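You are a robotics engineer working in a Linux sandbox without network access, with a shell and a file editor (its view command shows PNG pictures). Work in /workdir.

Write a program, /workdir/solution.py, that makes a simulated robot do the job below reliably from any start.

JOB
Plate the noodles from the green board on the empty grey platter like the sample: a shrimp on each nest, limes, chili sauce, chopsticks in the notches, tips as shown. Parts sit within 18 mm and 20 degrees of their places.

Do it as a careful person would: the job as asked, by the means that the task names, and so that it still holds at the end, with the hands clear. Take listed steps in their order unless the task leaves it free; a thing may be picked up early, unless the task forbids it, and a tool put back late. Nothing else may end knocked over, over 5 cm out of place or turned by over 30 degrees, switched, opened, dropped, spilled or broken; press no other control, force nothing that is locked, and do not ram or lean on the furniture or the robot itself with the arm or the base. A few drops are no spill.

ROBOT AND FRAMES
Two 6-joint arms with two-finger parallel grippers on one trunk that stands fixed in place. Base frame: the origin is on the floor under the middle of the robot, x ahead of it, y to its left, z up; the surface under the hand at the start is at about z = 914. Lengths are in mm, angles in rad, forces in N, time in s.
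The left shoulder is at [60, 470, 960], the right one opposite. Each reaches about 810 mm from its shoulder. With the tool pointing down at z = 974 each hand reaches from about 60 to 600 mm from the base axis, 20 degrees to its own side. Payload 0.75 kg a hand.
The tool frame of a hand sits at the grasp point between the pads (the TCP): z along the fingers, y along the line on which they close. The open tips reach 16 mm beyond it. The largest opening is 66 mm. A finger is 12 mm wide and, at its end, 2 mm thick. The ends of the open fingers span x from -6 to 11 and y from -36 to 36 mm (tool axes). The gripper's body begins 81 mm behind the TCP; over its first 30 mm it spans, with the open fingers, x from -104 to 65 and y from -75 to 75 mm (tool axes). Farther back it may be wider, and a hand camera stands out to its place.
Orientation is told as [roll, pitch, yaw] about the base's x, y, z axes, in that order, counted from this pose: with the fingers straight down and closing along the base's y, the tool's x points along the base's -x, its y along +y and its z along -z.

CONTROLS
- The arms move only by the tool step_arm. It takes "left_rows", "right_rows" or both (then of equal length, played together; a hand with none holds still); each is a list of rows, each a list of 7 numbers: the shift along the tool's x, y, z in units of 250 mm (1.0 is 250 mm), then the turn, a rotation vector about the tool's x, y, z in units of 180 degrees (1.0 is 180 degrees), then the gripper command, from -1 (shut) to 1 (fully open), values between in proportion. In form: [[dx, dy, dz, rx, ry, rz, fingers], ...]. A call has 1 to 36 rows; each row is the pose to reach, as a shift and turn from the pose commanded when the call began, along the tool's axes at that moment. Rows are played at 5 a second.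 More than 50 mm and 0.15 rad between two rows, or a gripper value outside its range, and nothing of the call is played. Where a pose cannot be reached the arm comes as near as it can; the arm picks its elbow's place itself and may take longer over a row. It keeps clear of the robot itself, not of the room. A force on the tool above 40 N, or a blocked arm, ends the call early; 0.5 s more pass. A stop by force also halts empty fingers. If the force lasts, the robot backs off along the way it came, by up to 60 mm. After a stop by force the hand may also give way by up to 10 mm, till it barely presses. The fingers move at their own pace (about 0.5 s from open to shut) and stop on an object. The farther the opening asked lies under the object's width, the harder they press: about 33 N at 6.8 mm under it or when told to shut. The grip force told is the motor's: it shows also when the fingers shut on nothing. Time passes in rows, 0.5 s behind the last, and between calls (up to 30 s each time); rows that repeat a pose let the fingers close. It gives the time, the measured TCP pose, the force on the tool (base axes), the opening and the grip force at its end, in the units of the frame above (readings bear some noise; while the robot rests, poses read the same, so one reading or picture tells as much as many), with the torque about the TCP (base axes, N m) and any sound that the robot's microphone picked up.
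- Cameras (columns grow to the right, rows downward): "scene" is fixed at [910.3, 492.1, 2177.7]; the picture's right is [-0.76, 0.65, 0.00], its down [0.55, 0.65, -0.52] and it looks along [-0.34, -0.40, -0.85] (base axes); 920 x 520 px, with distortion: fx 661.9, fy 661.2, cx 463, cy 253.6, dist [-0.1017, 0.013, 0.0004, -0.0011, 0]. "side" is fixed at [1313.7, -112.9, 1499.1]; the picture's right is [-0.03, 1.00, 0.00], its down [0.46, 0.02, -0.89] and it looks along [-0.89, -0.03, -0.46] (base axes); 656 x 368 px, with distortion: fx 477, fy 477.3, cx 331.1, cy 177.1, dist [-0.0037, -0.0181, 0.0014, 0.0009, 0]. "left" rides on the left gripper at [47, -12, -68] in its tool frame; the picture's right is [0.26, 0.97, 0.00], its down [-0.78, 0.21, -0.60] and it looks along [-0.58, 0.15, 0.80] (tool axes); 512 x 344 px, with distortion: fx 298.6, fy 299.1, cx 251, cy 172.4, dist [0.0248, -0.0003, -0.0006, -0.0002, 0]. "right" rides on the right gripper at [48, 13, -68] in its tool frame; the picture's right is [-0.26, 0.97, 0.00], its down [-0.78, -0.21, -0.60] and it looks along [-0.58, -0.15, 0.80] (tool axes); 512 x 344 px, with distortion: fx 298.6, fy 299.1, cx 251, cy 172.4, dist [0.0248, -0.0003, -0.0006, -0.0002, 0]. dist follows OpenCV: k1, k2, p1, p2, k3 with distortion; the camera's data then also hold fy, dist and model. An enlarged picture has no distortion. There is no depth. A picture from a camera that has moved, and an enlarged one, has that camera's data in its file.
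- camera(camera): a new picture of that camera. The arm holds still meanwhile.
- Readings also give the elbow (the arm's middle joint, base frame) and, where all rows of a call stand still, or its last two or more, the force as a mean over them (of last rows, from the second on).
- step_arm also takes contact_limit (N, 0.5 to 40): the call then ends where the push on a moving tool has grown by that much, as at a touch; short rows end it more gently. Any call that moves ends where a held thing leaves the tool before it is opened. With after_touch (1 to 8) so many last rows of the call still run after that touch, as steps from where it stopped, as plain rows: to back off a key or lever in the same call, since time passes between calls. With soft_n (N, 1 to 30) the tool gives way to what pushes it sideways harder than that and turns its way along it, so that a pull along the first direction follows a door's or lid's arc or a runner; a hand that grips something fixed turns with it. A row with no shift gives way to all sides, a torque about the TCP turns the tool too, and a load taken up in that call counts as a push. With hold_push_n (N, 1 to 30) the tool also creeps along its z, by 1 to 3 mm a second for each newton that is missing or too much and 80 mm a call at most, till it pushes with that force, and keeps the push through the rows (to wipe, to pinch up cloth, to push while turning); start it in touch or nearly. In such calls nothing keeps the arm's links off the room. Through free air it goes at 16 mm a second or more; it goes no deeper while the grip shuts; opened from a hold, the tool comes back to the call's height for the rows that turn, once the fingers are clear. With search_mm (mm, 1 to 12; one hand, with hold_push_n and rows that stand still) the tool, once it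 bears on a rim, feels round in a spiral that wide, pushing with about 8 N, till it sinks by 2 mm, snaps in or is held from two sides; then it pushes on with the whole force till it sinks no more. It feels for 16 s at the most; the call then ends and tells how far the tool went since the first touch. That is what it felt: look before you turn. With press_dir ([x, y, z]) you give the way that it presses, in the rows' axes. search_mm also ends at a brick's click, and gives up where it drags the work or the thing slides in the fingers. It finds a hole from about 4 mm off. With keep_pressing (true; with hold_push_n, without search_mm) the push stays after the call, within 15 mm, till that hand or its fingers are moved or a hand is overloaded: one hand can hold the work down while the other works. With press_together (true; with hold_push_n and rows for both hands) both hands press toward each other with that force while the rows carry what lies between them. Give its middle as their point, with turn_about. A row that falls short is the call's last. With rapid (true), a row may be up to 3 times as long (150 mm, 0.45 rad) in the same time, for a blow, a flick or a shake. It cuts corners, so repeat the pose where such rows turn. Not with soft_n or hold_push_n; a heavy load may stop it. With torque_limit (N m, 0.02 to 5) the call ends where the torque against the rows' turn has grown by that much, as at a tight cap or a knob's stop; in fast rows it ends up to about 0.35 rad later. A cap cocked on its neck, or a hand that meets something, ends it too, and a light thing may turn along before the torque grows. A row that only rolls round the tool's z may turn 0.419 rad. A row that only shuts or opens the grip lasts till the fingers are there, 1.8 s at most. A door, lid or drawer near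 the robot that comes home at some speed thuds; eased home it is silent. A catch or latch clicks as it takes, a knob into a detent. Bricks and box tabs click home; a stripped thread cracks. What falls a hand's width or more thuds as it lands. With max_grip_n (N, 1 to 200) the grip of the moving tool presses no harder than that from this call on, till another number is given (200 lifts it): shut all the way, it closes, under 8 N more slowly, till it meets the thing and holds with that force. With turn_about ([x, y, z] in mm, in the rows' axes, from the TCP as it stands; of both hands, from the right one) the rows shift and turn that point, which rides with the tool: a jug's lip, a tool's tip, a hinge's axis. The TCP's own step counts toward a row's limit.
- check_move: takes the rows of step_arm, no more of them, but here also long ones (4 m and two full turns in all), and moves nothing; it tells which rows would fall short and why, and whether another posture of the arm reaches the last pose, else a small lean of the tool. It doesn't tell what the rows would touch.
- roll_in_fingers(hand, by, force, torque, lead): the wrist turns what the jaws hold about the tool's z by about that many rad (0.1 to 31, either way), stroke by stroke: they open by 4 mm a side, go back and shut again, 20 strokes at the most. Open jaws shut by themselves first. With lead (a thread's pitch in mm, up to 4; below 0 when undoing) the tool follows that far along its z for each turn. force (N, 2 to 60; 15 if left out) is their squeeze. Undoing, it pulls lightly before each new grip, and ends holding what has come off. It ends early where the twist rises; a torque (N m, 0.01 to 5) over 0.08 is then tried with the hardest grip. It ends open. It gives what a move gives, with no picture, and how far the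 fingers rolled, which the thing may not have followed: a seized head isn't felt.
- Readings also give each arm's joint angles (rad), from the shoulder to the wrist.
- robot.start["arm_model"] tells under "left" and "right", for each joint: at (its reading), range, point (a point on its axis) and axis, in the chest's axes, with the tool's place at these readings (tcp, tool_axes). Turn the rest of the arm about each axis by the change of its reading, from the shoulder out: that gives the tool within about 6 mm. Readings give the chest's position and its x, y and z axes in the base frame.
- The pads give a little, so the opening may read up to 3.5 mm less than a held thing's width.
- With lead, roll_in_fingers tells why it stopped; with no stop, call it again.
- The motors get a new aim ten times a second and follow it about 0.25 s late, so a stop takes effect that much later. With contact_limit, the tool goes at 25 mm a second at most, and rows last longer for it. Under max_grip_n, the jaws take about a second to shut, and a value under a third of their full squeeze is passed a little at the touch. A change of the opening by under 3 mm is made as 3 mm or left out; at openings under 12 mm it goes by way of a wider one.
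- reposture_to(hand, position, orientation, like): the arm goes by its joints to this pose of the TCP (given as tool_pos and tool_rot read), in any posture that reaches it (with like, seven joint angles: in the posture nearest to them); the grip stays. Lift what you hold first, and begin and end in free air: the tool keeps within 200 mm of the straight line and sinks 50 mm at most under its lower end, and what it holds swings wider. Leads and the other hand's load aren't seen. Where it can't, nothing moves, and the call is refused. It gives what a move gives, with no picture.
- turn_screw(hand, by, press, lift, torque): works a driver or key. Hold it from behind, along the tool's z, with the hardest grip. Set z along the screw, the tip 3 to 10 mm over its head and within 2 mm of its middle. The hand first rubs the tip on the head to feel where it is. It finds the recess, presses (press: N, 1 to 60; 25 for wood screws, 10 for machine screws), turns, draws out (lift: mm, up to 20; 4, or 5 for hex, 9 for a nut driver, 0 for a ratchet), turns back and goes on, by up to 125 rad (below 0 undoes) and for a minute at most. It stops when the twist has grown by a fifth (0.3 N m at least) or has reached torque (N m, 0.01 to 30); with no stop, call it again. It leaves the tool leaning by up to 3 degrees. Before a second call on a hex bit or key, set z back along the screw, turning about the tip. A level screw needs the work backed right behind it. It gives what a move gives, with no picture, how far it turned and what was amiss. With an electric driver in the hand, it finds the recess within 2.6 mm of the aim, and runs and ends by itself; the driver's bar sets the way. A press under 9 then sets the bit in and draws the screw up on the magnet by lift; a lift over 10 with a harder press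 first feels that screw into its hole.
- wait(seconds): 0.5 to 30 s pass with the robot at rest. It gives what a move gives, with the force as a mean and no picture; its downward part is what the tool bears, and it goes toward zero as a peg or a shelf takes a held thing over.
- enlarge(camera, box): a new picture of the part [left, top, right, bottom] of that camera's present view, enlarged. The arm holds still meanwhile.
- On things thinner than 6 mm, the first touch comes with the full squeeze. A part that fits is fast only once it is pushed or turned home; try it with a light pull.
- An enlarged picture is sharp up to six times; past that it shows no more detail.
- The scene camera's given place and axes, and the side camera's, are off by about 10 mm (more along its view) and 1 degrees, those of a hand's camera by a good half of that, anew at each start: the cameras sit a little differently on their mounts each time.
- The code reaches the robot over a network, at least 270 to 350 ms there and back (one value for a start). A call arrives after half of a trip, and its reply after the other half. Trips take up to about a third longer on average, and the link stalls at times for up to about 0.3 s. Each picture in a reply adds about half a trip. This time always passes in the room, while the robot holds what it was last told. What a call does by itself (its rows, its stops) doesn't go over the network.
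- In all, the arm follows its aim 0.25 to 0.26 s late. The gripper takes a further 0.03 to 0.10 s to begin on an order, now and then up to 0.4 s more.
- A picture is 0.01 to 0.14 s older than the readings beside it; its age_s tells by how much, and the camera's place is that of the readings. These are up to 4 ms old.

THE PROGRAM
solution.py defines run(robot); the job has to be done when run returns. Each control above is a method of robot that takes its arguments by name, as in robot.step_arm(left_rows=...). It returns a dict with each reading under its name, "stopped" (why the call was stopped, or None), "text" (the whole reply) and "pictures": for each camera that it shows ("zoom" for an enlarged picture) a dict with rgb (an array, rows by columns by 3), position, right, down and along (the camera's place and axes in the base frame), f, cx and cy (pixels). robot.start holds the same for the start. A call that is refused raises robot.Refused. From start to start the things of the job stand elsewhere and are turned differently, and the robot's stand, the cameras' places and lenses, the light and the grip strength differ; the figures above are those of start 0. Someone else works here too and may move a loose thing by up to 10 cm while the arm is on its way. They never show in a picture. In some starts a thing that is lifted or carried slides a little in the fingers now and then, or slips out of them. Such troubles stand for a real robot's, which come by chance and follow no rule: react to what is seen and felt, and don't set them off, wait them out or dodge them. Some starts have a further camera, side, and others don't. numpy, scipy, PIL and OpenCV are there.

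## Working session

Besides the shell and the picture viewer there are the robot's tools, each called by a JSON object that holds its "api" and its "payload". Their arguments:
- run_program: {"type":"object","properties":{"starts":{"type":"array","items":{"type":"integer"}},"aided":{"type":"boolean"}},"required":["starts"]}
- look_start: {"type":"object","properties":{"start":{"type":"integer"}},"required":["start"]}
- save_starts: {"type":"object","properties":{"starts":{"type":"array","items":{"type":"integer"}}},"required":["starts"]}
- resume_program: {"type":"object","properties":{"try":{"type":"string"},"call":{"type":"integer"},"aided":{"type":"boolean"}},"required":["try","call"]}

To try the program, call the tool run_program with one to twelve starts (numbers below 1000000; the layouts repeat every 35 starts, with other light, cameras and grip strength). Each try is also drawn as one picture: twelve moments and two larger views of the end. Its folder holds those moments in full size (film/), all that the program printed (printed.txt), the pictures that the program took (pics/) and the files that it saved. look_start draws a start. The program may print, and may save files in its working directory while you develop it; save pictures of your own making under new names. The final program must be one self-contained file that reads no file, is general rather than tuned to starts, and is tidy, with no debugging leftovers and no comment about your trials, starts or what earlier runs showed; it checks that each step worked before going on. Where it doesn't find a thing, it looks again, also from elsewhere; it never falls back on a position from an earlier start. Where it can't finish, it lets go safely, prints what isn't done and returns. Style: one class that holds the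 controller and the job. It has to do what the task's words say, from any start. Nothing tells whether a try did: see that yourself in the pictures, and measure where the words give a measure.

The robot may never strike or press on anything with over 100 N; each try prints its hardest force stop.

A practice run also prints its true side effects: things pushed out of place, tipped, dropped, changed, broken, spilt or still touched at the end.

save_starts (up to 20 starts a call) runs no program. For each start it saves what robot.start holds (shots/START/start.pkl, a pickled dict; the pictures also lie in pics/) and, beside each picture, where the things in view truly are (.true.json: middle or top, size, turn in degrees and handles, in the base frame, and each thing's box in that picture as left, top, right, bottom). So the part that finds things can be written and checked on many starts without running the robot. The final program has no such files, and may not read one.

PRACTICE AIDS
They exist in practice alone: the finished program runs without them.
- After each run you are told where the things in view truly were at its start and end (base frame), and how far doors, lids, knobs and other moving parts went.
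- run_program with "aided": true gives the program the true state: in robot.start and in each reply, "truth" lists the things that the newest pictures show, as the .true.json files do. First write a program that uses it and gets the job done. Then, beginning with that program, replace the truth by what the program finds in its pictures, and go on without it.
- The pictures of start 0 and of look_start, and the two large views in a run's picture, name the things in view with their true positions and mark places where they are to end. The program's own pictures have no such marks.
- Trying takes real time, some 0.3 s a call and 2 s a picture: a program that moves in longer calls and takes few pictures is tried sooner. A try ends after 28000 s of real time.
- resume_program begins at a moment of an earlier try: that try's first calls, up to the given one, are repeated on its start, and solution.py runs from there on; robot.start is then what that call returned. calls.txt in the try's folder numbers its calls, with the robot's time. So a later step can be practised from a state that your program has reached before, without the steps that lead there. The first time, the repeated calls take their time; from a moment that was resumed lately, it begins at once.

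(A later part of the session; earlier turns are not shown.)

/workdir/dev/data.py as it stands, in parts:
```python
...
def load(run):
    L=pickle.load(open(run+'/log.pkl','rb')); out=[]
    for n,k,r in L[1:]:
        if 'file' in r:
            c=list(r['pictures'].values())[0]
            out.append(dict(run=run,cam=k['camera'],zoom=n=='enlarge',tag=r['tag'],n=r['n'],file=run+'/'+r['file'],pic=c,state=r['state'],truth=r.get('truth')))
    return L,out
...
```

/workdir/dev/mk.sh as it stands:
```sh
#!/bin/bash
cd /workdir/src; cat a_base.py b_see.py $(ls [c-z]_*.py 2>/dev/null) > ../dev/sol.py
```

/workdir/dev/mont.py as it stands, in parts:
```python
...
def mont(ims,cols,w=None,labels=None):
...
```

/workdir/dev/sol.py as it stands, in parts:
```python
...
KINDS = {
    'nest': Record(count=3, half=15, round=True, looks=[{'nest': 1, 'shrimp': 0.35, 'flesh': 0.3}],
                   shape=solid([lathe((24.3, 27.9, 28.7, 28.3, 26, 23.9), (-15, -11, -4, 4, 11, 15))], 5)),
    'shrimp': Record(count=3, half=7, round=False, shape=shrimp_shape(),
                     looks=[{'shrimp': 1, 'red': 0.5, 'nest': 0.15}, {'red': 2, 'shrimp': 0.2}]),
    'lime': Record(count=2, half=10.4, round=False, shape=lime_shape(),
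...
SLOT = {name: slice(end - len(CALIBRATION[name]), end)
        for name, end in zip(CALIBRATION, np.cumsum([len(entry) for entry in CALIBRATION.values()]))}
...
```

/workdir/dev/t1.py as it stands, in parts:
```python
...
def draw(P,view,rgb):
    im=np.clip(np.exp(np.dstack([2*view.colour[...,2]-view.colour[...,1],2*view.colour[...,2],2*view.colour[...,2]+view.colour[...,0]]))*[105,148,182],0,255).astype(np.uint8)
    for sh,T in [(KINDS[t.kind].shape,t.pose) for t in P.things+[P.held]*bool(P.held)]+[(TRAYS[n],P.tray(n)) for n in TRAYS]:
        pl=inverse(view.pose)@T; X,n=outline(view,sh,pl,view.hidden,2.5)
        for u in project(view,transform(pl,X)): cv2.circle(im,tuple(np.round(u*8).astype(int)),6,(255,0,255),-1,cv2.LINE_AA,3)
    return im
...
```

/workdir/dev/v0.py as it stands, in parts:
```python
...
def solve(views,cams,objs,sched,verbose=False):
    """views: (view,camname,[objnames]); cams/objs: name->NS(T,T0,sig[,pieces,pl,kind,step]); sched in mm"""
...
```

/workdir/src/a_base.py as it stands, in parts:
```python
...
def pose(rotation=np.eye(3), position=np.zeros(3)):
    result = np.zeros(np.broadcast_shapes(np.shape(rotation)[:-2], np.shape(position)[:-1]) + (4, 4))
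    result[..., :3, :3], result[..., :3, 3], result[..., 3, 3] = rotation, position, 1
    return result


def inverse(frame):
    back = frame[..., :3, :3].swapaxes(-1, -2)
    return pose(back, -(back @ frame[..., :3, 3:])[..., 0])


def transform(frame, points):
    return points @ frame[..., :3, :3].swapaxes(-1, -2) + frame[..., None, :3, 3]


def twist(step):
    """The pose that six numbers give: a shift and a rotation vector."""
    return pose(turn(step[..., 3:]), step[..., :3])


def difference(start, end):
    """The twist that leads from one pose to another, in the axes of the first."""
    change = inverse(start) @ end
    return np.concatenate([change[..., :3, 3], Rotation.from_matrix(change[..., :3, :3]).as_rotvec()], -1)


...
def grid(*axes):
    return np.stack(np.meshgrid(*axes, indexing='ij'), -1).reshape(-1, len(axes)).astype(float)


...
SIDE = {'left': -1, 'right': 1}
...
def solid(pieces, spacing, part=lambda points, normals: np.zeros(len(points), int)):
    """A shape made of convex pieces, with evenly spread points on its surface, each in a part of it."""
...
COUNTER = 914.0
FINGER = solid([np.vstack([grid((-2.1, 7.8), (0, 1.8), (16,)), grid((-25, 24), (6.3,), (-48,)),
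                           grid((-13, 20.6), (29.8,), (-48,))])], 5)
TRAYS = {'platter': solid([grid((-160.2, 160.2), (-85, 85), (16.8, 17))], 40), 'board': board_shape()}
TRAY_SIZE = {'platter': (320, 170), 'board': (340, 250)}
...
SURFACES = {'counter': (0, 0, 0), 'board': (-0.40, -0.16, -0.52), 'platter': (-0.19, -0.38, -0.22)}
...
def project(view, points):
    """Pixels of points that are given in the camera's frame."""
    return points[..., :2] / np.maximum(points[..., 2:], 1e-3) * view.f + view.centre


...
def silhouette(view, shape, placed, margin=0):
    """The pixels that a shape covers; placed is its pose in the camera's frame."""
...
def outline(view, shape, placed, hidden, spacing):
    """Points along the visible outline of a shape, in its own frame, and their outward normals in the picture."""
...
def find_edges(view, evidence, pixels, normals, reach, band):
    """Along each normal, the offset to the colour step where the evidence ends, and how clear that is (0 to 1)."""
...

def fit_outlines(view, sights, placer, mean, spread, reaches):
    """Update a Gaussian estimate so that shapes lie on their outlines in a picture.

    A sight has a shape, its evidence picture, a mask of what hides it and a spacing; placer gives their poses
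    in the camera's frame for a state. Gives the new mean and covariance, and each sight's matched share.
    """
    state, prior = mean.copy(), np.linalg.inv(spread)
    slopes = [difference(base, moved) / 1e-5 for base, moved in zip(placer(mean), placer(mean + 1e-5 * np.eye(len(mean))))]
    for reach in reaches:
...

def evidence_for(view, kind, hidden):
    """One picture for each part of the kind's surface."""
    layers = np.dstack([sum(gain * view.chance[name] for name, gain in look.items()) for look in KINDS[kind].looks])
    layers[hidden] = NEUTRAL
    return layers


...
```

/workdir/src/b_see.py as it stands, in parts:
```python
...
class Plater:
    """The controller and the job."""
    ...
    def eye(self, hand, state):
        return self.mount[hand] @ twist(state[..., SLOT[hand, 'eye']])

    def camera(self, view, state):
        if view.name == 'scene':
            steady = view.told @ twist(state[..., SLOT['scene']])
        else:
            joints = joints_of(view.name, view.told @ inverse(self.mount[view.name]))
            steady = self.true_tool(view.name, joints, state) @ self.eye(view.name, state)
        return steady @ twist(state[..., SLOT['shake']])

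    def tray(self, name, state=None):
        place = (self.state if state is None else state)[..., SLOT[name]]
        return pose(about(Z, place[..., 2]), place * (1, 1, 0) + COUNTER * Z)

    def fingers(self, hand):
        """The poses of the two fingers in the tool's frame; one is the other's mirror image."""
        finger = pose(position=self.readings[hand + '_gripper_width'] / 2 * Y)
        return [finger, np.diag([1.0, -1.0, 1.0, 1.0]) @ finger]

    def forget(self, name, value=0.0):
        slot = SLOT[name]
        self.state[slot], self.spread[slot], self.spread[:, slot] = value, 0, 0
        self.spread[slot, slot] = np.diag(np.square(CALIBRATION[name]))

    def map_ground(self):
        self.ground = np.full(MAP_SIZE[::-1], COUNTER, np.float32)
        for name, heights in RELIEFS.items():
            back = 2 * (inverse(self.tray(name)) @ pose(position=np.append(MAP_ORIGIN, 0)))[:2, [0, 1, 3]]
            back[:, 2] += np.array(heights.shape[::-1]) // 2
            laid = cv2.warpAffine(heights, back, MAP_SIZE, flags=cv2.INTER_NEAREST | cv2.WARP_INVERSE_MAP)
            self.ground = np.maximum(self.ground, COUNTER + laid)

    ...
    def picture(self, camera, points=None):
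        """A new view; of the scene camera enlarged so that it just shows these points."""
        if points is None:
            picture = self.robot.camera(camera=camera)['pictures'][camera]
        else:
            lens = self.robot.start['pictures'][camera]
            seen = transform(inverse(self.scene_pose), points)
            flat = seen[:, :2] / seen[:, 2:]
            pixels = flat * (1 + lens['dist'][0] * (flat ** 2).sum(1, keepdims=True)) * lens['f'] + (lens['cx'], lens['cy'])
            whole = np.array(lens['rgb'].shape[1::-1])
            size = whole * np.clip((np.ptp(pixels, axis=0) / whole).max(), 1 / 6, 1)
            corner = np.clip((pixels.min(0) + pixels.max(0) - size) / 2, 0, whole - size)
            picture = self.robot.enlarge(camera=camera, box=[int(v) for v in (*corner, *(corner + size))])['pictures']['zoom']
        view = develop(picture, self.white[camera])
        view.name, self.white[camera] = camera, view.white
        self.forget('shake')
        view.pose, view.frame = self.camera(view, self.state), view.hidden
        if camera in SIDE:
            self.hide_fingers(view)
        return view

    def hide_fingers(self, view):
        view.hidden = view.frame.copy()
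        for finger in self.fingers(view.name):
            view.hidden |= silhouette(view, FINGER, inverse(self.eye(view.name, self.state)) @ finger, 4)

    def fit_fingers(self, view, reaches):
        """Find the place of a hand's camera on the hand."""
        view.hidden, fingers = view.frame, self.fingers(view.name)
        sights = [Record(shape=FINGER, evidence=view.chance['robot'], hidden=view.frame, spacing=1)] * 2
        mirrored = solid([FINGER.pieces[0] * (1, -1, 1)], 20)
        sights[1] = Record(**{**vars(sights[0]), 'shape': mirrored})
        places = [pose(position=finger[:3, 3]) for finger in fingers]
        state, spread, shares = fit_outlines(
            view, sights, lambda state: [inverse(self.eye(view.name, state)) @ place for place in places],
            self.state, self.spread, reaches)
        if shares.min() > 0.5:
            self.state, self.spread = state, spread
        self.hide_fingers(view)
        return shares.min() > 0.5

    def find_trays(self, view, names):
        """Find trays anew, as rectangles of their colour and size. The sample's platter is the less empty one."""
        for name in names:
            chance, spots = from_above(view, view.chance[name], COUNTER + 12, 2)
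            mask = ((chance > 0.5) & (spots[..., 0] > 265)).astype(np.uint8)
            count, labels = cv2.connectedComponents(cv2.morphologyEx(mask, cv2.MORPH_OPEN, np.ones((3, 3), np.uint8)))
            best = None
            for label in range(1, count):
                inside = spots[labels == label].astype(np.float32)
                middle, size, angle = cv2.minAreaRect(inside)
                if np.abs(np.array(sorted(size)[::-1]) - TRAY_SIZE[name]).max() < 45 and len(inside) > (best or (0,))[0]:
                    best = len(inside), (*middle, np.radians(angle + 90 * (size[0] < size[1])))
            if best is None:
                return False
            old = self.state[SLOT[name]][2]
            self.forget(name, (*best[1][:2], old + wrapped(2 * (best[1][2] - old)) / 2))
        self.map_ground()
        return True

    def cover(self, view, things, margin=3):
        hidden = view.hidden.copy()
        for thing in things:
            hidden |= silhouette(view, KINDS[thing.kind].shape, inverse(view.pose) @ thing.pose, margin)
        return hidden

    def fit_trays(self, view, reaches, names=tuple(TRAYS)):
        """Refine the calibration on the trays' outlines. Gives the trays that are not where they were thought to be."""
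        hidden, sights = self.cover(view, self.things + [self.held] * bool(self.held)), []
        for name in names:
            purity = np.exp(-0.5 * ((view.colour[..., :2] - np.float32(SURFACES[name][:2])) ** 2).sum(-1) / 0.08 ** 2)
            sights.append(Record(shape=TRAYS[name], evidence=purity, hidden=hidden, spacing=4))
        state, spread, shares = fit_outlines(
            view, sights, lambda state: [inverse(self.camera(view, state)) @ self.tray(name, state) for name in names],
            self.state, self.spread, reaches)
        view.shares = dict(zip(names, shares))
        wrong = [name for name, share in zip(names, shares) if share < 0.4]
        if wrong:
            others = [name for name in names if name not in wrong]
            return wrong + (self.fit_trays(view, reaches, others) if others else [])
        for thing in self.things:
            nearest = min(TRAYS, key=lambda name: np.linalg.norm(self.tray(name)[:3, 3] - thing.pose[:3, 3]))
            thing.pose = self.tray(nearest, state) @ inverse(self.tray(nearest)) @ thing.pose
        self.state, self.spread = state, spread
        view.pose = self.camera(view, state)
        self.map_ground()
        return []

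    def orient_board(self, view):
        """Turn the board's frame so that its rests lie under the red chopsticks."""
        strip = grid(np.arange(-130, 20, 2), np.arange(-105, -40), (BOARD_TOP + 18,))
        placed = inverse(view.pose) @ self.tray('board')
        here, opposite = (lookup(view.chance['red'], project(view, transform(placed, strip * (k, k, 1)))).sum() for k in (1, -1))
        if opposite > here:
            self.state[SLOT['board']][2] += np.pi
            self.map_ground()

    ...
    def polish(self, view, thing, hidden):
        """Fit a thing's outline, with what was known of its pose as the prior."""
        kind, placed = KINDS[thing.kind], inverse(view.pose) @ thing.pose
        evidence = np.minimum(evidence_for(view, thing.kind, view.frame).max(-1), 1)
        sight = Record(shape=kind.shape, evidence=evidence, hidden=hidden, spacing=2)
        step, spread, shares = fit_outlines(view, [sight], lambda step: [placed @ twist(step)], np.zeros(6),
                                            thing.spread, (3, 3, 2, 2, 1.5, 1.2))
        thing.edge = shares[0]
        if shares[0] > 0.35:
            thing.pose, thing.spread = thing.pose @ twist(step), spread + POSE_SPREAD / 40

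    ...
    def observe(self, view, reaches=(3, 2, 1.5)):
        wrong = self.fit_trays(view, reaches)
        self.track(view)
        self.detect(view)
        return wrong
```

View /workdir/dev/t1_12.png

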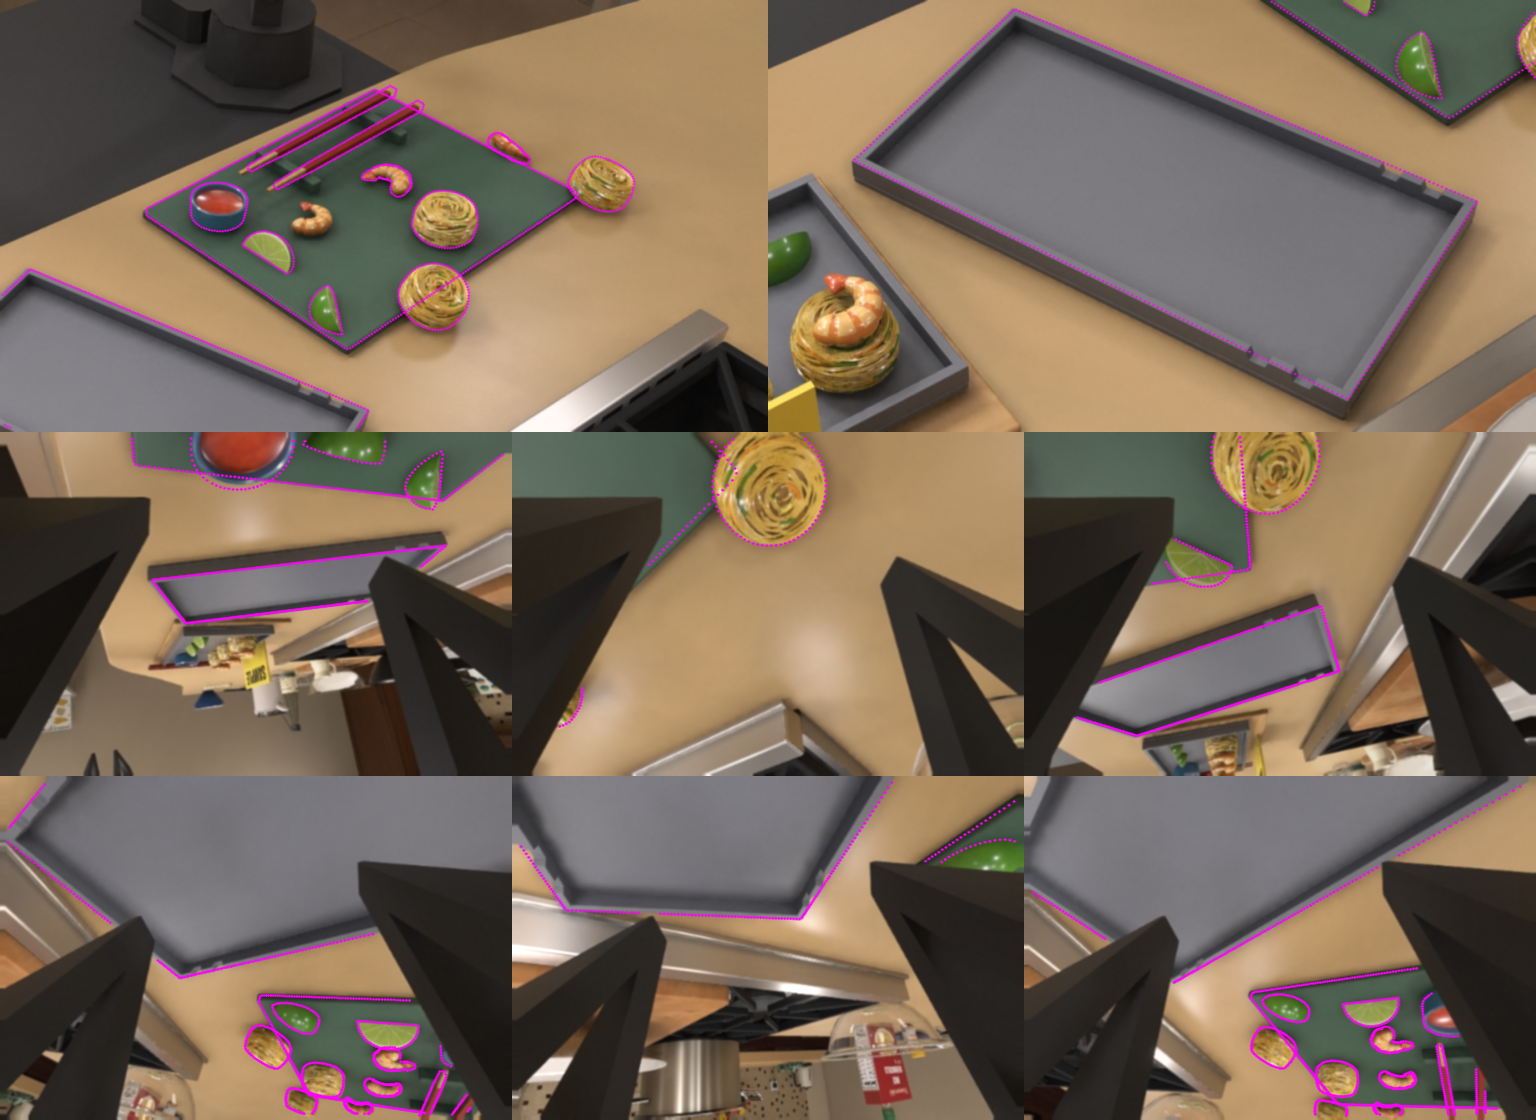

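View /workdir/dev/t1_7.png

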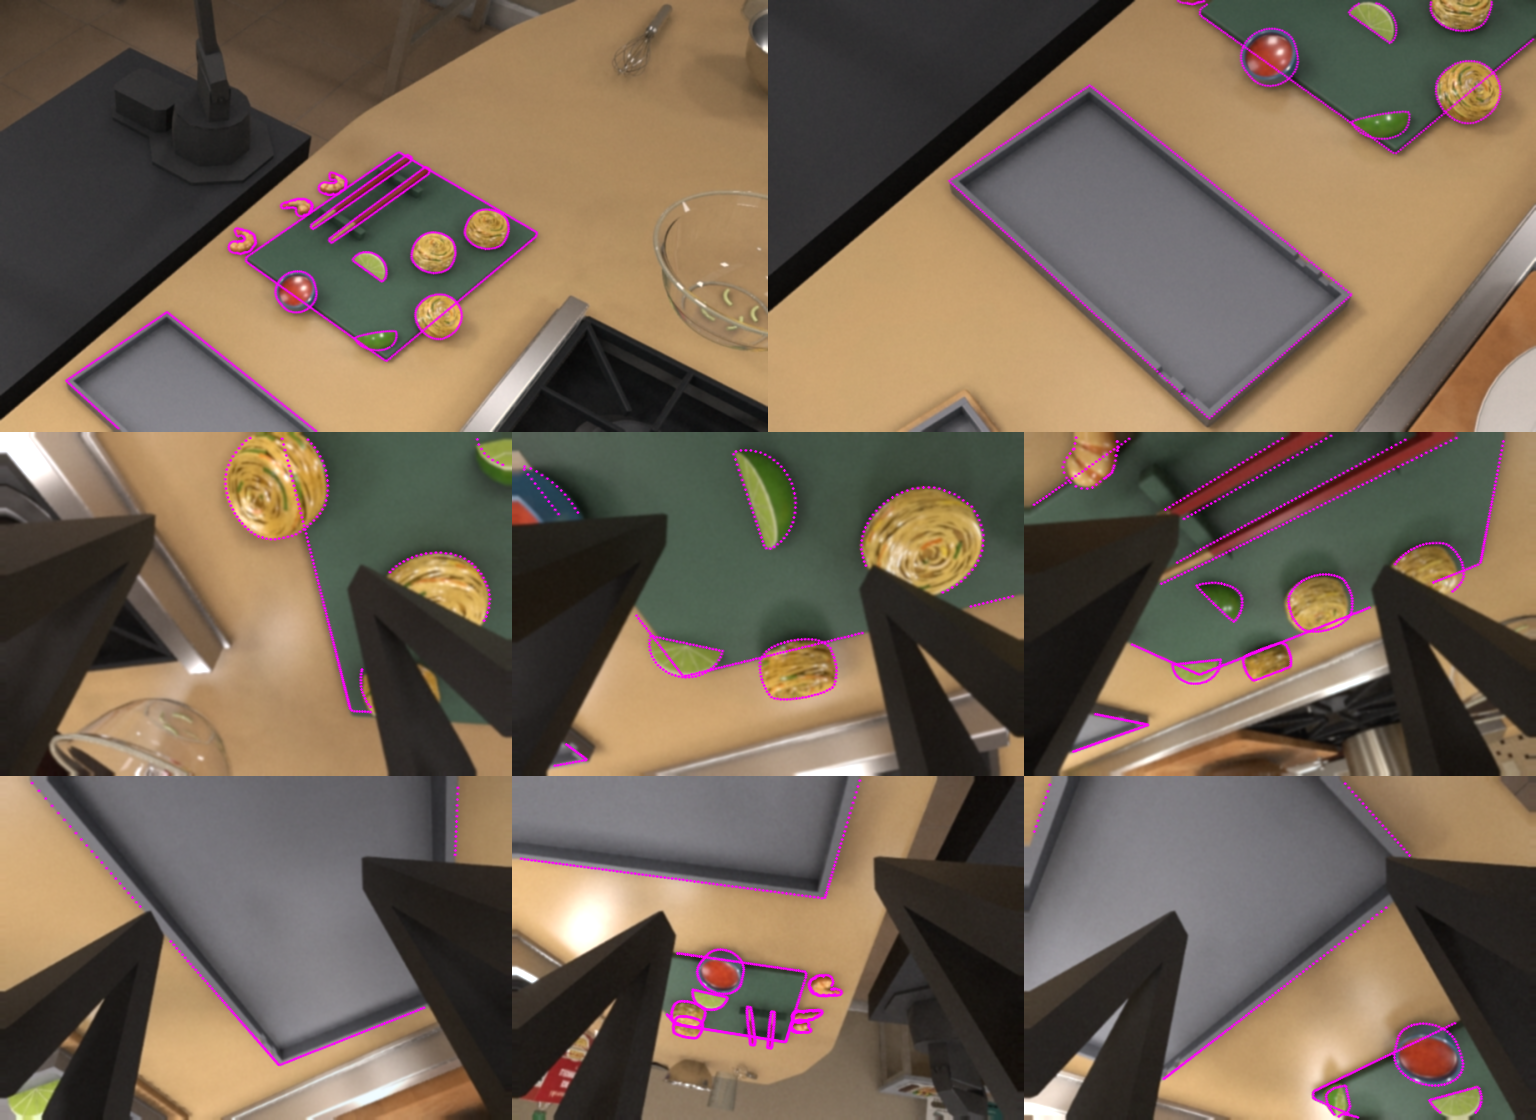

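```bash
cd /workdir && python - <<'E'
import re
p='src/a_base.py'; s=open(p).read()
a=s.index('def fit_outlines'); b=s.index('def evidence_for')
s=s[:a]+'''def fit_outlines(sights, mean, spread, reaches):
    """Update a Gaussian estimate so that shapes lie on their outlines in pictures. Gives its new mean and covariance.

    A sight has a view, a shape, its evidence picture, a mask of what hides it, a spacing, and place: the shape's
    pose in the camera's frame for a state. It gets share: how much of its outline was found (nan if none is in view).
    """
    state, prior = mean.copy(), np.linalg.inv(spread)
    slopes = [difference(sight.place(mean), sight.place(mean + 1e-5 * np.eye(len(mean)))) / 1e-5 for sight in sights]
    for reach in reaches:
        information, pull = prior.copy(), prior @ (mean - state)
        for sight, slope in zip(sights, slopes):
            view, placed, sight.share = sight.view, sight.place(state), np.nan
            points, normals = outline(view, sight.shape, placed, sight.hidden, sight.spacing)
            if len(points) < 8:
                continue
            seen = transform(placed, points)
            scale = view.f / seen[:, 2]
            pixel_reach = int(np.clip(reach * np.median(scale), 3, 90))
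            offsets, clear = find_edges(view, sight.evidence, project(view, seen), normals, pixel_reach,
                                        int(np.clip(2 * np.median(scale), 2, 6)))
            push = np.c_[normals, -(normals * seen[:, :2]).sum(1) / seen[:, 2]] @ placed[:3, :3] * scale[:, None]
            jacobian = np.c_[push, np.cross(points, push)] @ slope.T
            noise = max(pixel_reach / 3, 0.9)
            weights = clear / (1 + (offsets / noise) ** 2)
            sight.share = np.mean(weights > 0.25)
            sight.debug = points, normals, offsets / scale, clear
            weights = weights / noise ** 2 / max(3, len(points) / 25)
            information += jacobian.T @ (weights[:, None] * jacobian)
            pull += jacobian.T @ (weights * offsets)
        state += np.linalg.solve(information, pull)
    return state, np.linalg.inv(information)


'''+s[b:]
s=s.replace('''FINGER = solid([np.vstack([grid((-2.1, 7.8), (0, 1.8), (16,)), grid((-25, 24), (6.3,), (-48,)),
                           grid((-13, 20.6), (29.8,), (-48,))])], 5)
''','''FINGER = np.vstack([grid((-2.1, 7.8), (0, 1.8), (16,)), grid((-25, 24), (6.3,), (-48,)), grid((-13, 20.6), (29.8,), (-48,))])
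FINGERS = {side: solid([FINGER * (1, side, 1)], 5) for side in (1, -1)}
''')
open(p,'w').write(s)

p='src/b_see.py'; s=open(p).read()
a=s.index('    def fingers('); b=s.index('    def forget(')
s=s[:a]+s[b:]
a=s.index('        if camera in SIDE:\n            self.hide_fingers'); b=s.index('    def find_trays(')
s=s[:a]+'''        if camera in SIDE:
            view.opening = self.readings[camera + '_gripper_width']
            self.hide_fingers(view)
        return view

    def finger_sights(self, view):
        return [Record(view=view, shape=shape, evidence=view.chance['robot'], hidden=view.frame, spacing=1,
                       place=lambda state, y=side * view.opening / 2: inverse(self.eye(view.name, state)) @ pose(position=y * Y))
                for side, shape in FINGERS.items()]

    def hide_fingers(self, view):
        view.hidden = view.frame.copy()
        for sight in self.finger_sights(view):
            view.hidden |= silhouette(view, sight.shape, sight.place(self.state), 4)

    def fit_fingers(self, view, reaches):
        """Find the place of a hand's camera on the hand."""
        view.hidden, sights = view.frame, self.finger_sights(view)
        state, spread = fit_outlines(sights, self.state, self.spread, reaches)
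        found = all(sight.share > 0.5 for sight in sights)
        if found:
            self.state, self.spread = state, spread
        self.hide_fingers(view)
        return found

'''+s[b:]
a=s.index('    def fit_trays('); b=s.index('    def orient_board(')
s=s[:a]+'''    def tray_sights(self, view):
        hidden = self.cover(view, self.things + [self.held] * bool(self.held))
        return [Record(name=name, view=view, shape=shape, hidden=hidden, spacing=4,
                       evidence=np.exp(-0.5 * ((view.colour[..., :2] - np.float32(SURFACES[name][:2])) ** 2).sum(-1) / 0.08 ** 2),
                       place=lambda state, name=name: inverse(self.camera(view, state)) @ self.tray(name, state))
                for name, shape in TRAYS.items()]

    def fit_trays(self, views, reaches):
        """Refine the calibration on the trays' outlines. Gives the sights that do not match."""
        sights = [sight for view in views for sight in self.tray_sights(view)]
        state, spread = fit_outlines(sights, self.state, self.spread, reaches)
        wrong = [sight for sight in sights if sight.share < 0.4]
        self.sights = sights
        if wrong:
            state, spread = fit_outlines([sight for sight in sights if sight.share >= 0.4], self.state, self.spread, reaches)
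        for thing in self.things:
            nearest = min(TRAYS, key=lambda name: np.linalg.norm(self.tray(name)[:3, 3] - thing.pose[:3, 3]))
            thing.pose = self.tray(nearest, state) @ inverse(self.tray(nearest)) @ thing.pose
        self.state, self.spread = state, spread
        for view in views:
            view.pose = self.camera(view, state)
        self.map_ground()
        return wrong

'''+s[b:]
s=s.replace('''        sight = Record(shape=kind.shape, evidence=evidence, hidden=hidden, spacing=2)
        step, spread, shares = fit_outlines(view, [sight], lambda step: [placed @ twist(step)], np.zeros(6),
                                            thing.spread, (3, 3, 2, 2, 1.5, 1.2))
        thing.edge = shares[0]
        if shares[0] > 0.35:''','''        sight = Record(view=view, shape=kind.shape, evidence=evidence, hidden=hidden, spacing=2,
                       place=lambda step: placed @ twist(step))
        step, spread = fit_outlines([sight], np.zeros(6), thing.spread, (3, 3, 2, 2, 1.5, 1.2))
        thing.edge = sight.share
        if sight.share > 0.35:''')
s=s.replace("wrong = self.fit_trays(view, reaches)","wrong = self.fit_trays([view], reaches)")
open(p,'w').write(s)
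E
cat > dev/t2.py <<'E'
# batch calibration check: residuals per edge
import sys,time,pickle
from sol import *; import data; from mont import mont
np.set_printoptions(linewidth=220,suppress=True,precision=1)
def setup(s):
    L,E=data.load(f'/workdir/runs/006_start{s}'); start=dict(L[0][2]); start['pictures']={c:dict(p,rgb=np.zeros((520,920,3) if c=='scene' else (344,512,3),np.uint8)) for c,p in start['pictures'].items()}
    R=Record(start=start); P=Plater(R)
    def get(e):
        R.camera=lambda camera:{'pictures':{camera:data.pic(e)}}; P.readings={**start,**e['state']}; return P.picture(e['cam'])
    v=get(E[0]); ok=P.find_trays(v,TRAYS); views=[get(e) for e in E[1:3]]
    for h in SIDE:
        H=[e for e in E if e['cam']==h and not e['zoom']]; ok=P.fit_fingers(get(H[0]),(14,10,8,6,4,2,1,.7)); views+=[get(e) for e in H[1:8]]
    return P,E,get,views
def truth(s):
    import json
    return json.load(open(f'/workdir/shots/{s}/pics/000_scene.true.json'))['things']
if __name__=='__main__':
 for s in map(int,sys.argv[1:]):
    P,E,get,views=setup(s); t0=time.time(); w=P.fit_trays(views,(25,25,20,15,12,10,8,6,5,4,3,3,2,2,1.5)); t1=time.time()
    T={t['name']:t for t in truth(s)}
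    print(s,'time',round(t1-t0,1),'wrong',[(x.view.name,x.name) for x in w],'platter',P.tray('platter')[:2,3]-T['oblong platter']['centre'][:2],'board',P.tray('board')[:2,3]-T['garnish board']['centre'][:2],' '.join(f'{x.name[0]}{x.share*10:.0f}' for x in P.sights if x.share==x.share))
    acc={}
    for x in P.sights:
        if x.share!=x.share: continue
        pts,n,off,cl=x.debug; eye=inverse(x.place(P.state))[:3,3]; L,W=TRAY_SIZE[x.name]
        end=np.abs(pts[:,0])-L/2>np.abs(pts[:,1])-W/2; out=np.where(end[:,None],np.sign(pts[:,:1])*X,np.sign(pts[:,1:2])*Y); el=np.degrees(np.arctan2(((eye-pts)*out).sum(1),eye[2]-pts[:,2]))
        for b in range(-4,4):
            m=(el>b*20)&(el<=b*20+20)&(cl>.3)
            acc.setdefault((x.name,x.view.name=='scene',b),[]).extend(off[m])
    for n in TRAYS:
        for sc in (True,False): print('   ',n,'scene' if sc else 'hand ',' '.join(f'{b*20:+d}:{np.median(acc[n,sc,b]):+.1f}±{np.std(acc[n,sc,b]):.1f}' for b in range(-4,4) if len(acc.get((n,sc,b),[]))>10))
E
dev/mk.sh; cd dev; (python t2.py 0 3 7 9 > o0.txt &  python t2.py 12 20 28 31 > o1.txt; wait); cat o0.txt o1.txt
```

```text
0 time 1.9 wrong [('left', 'platter'), ('right', 'board'), ('right', 'board'), ('right', 'board'), ('right', 'board')] platter [ 2.  -0.2] board [0.9 1.4] p10 b9 p9 b8 p9 b8 b5 p9 b7 p9 b7 p0 b7 b7 b5 p10 p9 b4 p9 p10 b2 p7 b3 p10 b0 p9 b4
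    platter scene -40:+0.0±0.2 +0:+0.0±0.1 +20:+0.1±0.4
    platter hand  -80:-0.3±0.8 -60:+0.0±0.5 -40:+0.0±0.6 -20:+0.0±0.2 +0:+0.0±0.3 +40:-0.1±0.6 +60:-0.8±1.4
    board scene -40:-0.1±0.2 -20:+0.1±0.2 +0:-0.1±0.2
    board hand  -80:+0.0±0.7 -60:+0.1±0.2 -40:-0.1±0.5 -20:-0.5±0.2 +0:-0.3±0.3 +20:+0.3±0.7 +40:+0.2±0.2
3 time 2.0 wrong [('right', 'board')] platter [2.8 2.8] board [1.3 4.5] p10 b8 p10 b10 p9 b8 p10 b10 b7 b5 p10 b9 b9 b7 p9 b5 p10 b4 p10 b6 p9 b5 p9 p10 b0 p8 b5
    platter scene -60:-0.0±0.1 -40:+0.0±0.2 +20:+0.0±0.2
    platter hand  -80:-0.3±1.0 -60:+0.1±0.3 -40:+0.0±0.1 -20:-0.0±0.2 +0:+0.1±0.3 +40:+0.1±0.2
    board scene -40:+0.0±0.2 +0:+0.0±0.7
    board hand  -80:-0.2±1.5 -60:-0.2±0.8 -40:-0.0±0.4 -20:-0.0±0.2 +20:-0.2±0.1 +40:+0.2±0.2 +60:-0.7±0.3
7 time 1.9 wrong [('left', 'board'), ('right', 'board')] platter [ 2.1 -3.4] board [ 4.2 -2. ] p10 b8 p10 b6 b4 p9 b6 b7 b7 p9 b6 b8 b8 p9 b6 p8 b5 p9 b6 p9 b5 p9 b3 p10 p10 b8
    platter scene -40:+0.2±0.2 +0:-0.0±0.1 +20:+0.1±0.2
    platter hand  -80:-0.3±0.7 -60:+0.0±0.6 -40:+0.0±0.4 -20:+0.3±0.1 +0:-0.0±0.4 +40:-0.6±0.2 +60:-0.6±1.4
    board scene -60:-0.2±0.1 -40:-0.2±0.5 +20:+0.0±0.3
    board hand  -80:-0.1±0.7 -60:+0.1±0.7 -40:-0.0±0.3 -20:-0.2±0.4 +0:-0.2±0.1 +40:+0.3±0.1 +60:+0.0±0.2
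9 time 1.5 wrong [('right', 'board')] platter [ 1.7 -1.6] board [1.9 0.3] p10 b7 p9 b7 b8 p9 b7 b8 p7 b6 p10 b7 b7 p7 b5 p9 p9 p10 b4 p9 p8 b1 p9
    platter scene -40:+0.1±0.1 +0:+0.1±0.1 +20:-0.0±0.1
    platter hand  -80:-0.2±0.8 -60:+0.1±0.8 -40:-0.0±0.5 -20:+0.3±0.1 +0:-0.0±0.4 +20:-0.2±0.7 +40:-0.2±1.0
    board scene -40:-0.2±0.2 +0:-0.0±0.1
    board hand  -60:+0.2±1.0 -40:-0.1±0.2 -20:+0.1±0.2 +60:-0.9±0.1
12 time 1.9 wrong [('right', 'board'), ('right', 'board')] platter [-5.4 -1.1] board [-5.4  1.4] p9 b7 p9 b6 p9 b6 p8 b7 p9 b8 p9 b8 p9 b7 p9 b9 p10 p9 b4 p10 p9 b5 p9 p9 b5 p10 b4
    platter scene -60:+0.2±0.1 -40:-0.0±0.1 +0:+0.1±0.1 +20:+0.1±0.1
    platter hand  -80:-0.5±1.0 -60:+0.1±0.5 -40:+0.0±0.5 -20:-0.0±0.3 +40:-0.1±0.3 +60:-0.3±0.3
    board scene -60:-0.3±0.3 +20:+0.9±1.3 +40:+0.4±0.1
    board hand  -80:-0.4±1.3 -60:-0.0±0.5 -40:-0.0±0.3 -20:+0.1±0.1 +40:+0.3±0.2
20 time 1.8 wrong [('left', 'platter'), ('right', 'board')] platter [ 0.  -6.1] board [-0.7  1.3] p10 b5 p10 b9 b7 p9 b7 p0 b8 b8 p8 b9 p9 b6 b8 p10 p9 b5 p10 b8 p9 p7 b2 p10 p10
    platter scene -60:+0.0±0.2 +20:-0.1±0.2
    platter hand  -80:-0.4±1.0 -60:+0.0±0.3 -40:-0.1±0.4 -20:-0.1±0.3 +40:+1.2±0.6 +60:+0.1±1.2
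    board scene -60:-1.5±0.4 +20:-0.4±1.1 +40:+0.1±0.2
    board hand  -80:+0.1±1.7 -60:+0.6±0.6 -40:+0.2±0.4 -20:-0.0±0.2 +0:+0.2±0.1 +20:+0.5±0.4 +40:-0.6±0.7 +60:-2.3±2.1
28 time 1.1 wrong [] platter [-1.8 -4.5] board [ 2.  -3.4] p10 b8 p9 b7 b8 b7 p8 b6 b7 b9 b7 b7 p10 b5 p10 b6 p9 p9 b4 p10 b6 p10 b7 p10 b8
    platter scene -60:+0.0±0.1 -40:+0.1±0.1 +0:+0.0±0.1 +20:+0.0±0.1
    platter hand  -80:-0.1±0.5 -60:+0.1±0.4 -40:+0.0±0.2 -20:+0.0±0.3 +0:+0.1±0.1
    board scene -60:+0.0±0.3 -40:-0.2±0.1 +20:+0.1±0.2
    board hand  -80:-0.2±0.9 -60:-0.0±0.7 -40:-0.1±0.4 +0:-0.4±0.3 +20:-0.0±0.2 +40:+0.1±0.2 +60:-0.5±0.2
31 time 1.7 wrong [('right', 'board'), ('right', 'board')] platter [ 3.9 -1.1] board [3.3 0.8] p9 b8 p10 b8 b6 b9 b6 p9 b5 b7 b8 b8 p9 p10 b0 p9 b4 p10 p10 p9 b5 p10
    platter scene -40:+0.0±0.4 -20:+0.1±0.1 +20:+0.0±0.2
    platter hand  -80:-0.1±0.6 -60:+0.1±0.4 -40:-0.0±0.4 -20:-0.1±0.2 +0:+0.0±0.3 +60:-0.3±0.2
    board scene -60:+0.1±0.1 -20:-0.7±0.4 +0:-0.4±0.7 +40:+0.1±0.1
    board hand  -80:-0.0±0.6 -60:+0.1±0.8 -40:-0.1±0.2 -20:-1.1±0.6 +20:+0.4±0.5 +60:-0.4±0.1
```

```bash
cd /workdir/dev; cat > t3.py <<'E'
from t2 import *
from t1 import draw
s=int(sys.argv[1]); P,E,get,views=setup(s); P.fit_trays(views,(25,25,20,15,12,10,8,6,5,4,3,3,2,2,1.5))
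ims=[draw(P,v,0) for v in views]
cv2.imwrite('a.png',np.vstack([mont(ims[:2],2,920),mont(ims[2:10],4,460)]))
print(np.degrees(P.state[SLOT['scene']][3:]),P.state[SLOT['scene']][:3])
E
python t3.py 20
```

```text
Traceback (most recent call last):
  File "/workdir/dev/t3.py", line 2, in <module>
    from t1 import draw
  File "/workdir/dev/t1.py", line 3, in <module>
    print('import',time.time()-t0,{k:(len(v.shape.points),len(v.shape.skin)) for k,v in KINDS.items()},len(FINGER.skin))
                                                                                                           ^^^^^^^^^^^
AttributeError: 'numpy.ndarray' object has no attribute 'skin'
```

View /workdir/dev/a.png

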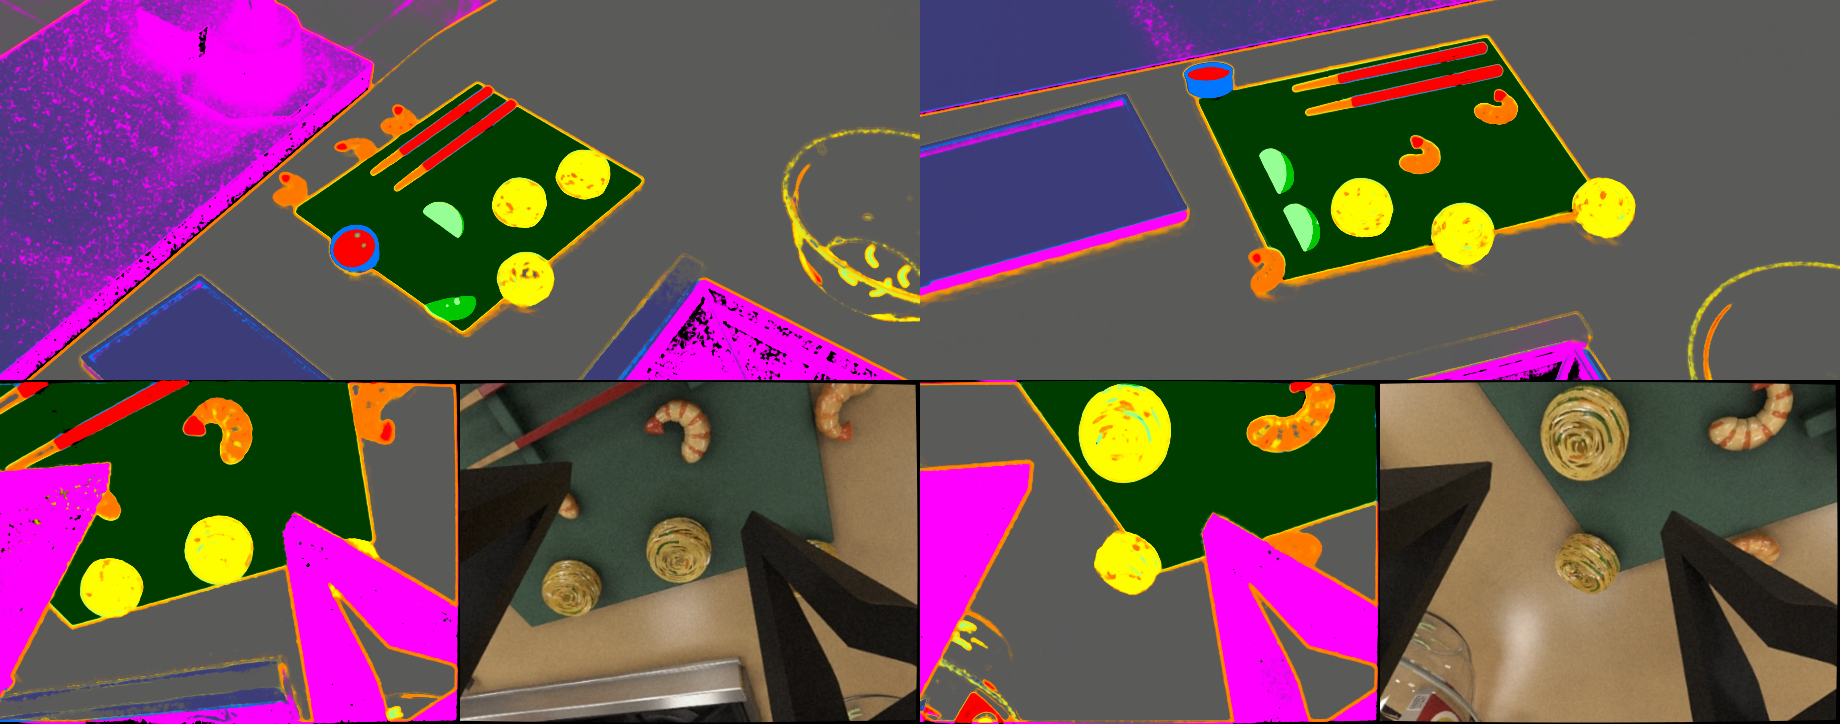

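```bash
cd /workdir/dev; cat > viz.py <<'E'
from sol import *
def rgb(view):
    return np.clip(np.exp(np.dstack([2*view.colour[...,2]-view.colour[...,1],2*view.colour[...,2],2*view.colour[...,2]+view.colour[...,0]]))*[105,148,182],0,255).astype(np.uint8)
def draw(P,view,extra=(),trays=True):
    im=rgb(view)
    for sh,T in [(KINDS[t.kind].shape,t.pose) for t in P.things+[P.held]*bool(P.held)+list(extra)]+[(TRAYS[n],P.tray(n)) for n in TRAYS if trays]:
        pl=inverse(view.pose)@T; X,n=outline(view,sh,pl,view.hidden,3)
        for u in project(view,transform(pl,X)): cv2.circle(im,tuple(np.round(u*8).astype(int)),5,(255,0,255),-1,cv2.LINE_AA,3)
    return im
E
sed -i 's/from t1 import draw/from viz import draw/; s/draw(P,v,0)/draw(P,v)/' t3.py; python t3.py 20
```

```text
[-0.   0.4 -0.7] [-4.8 15.5  5.6]
```

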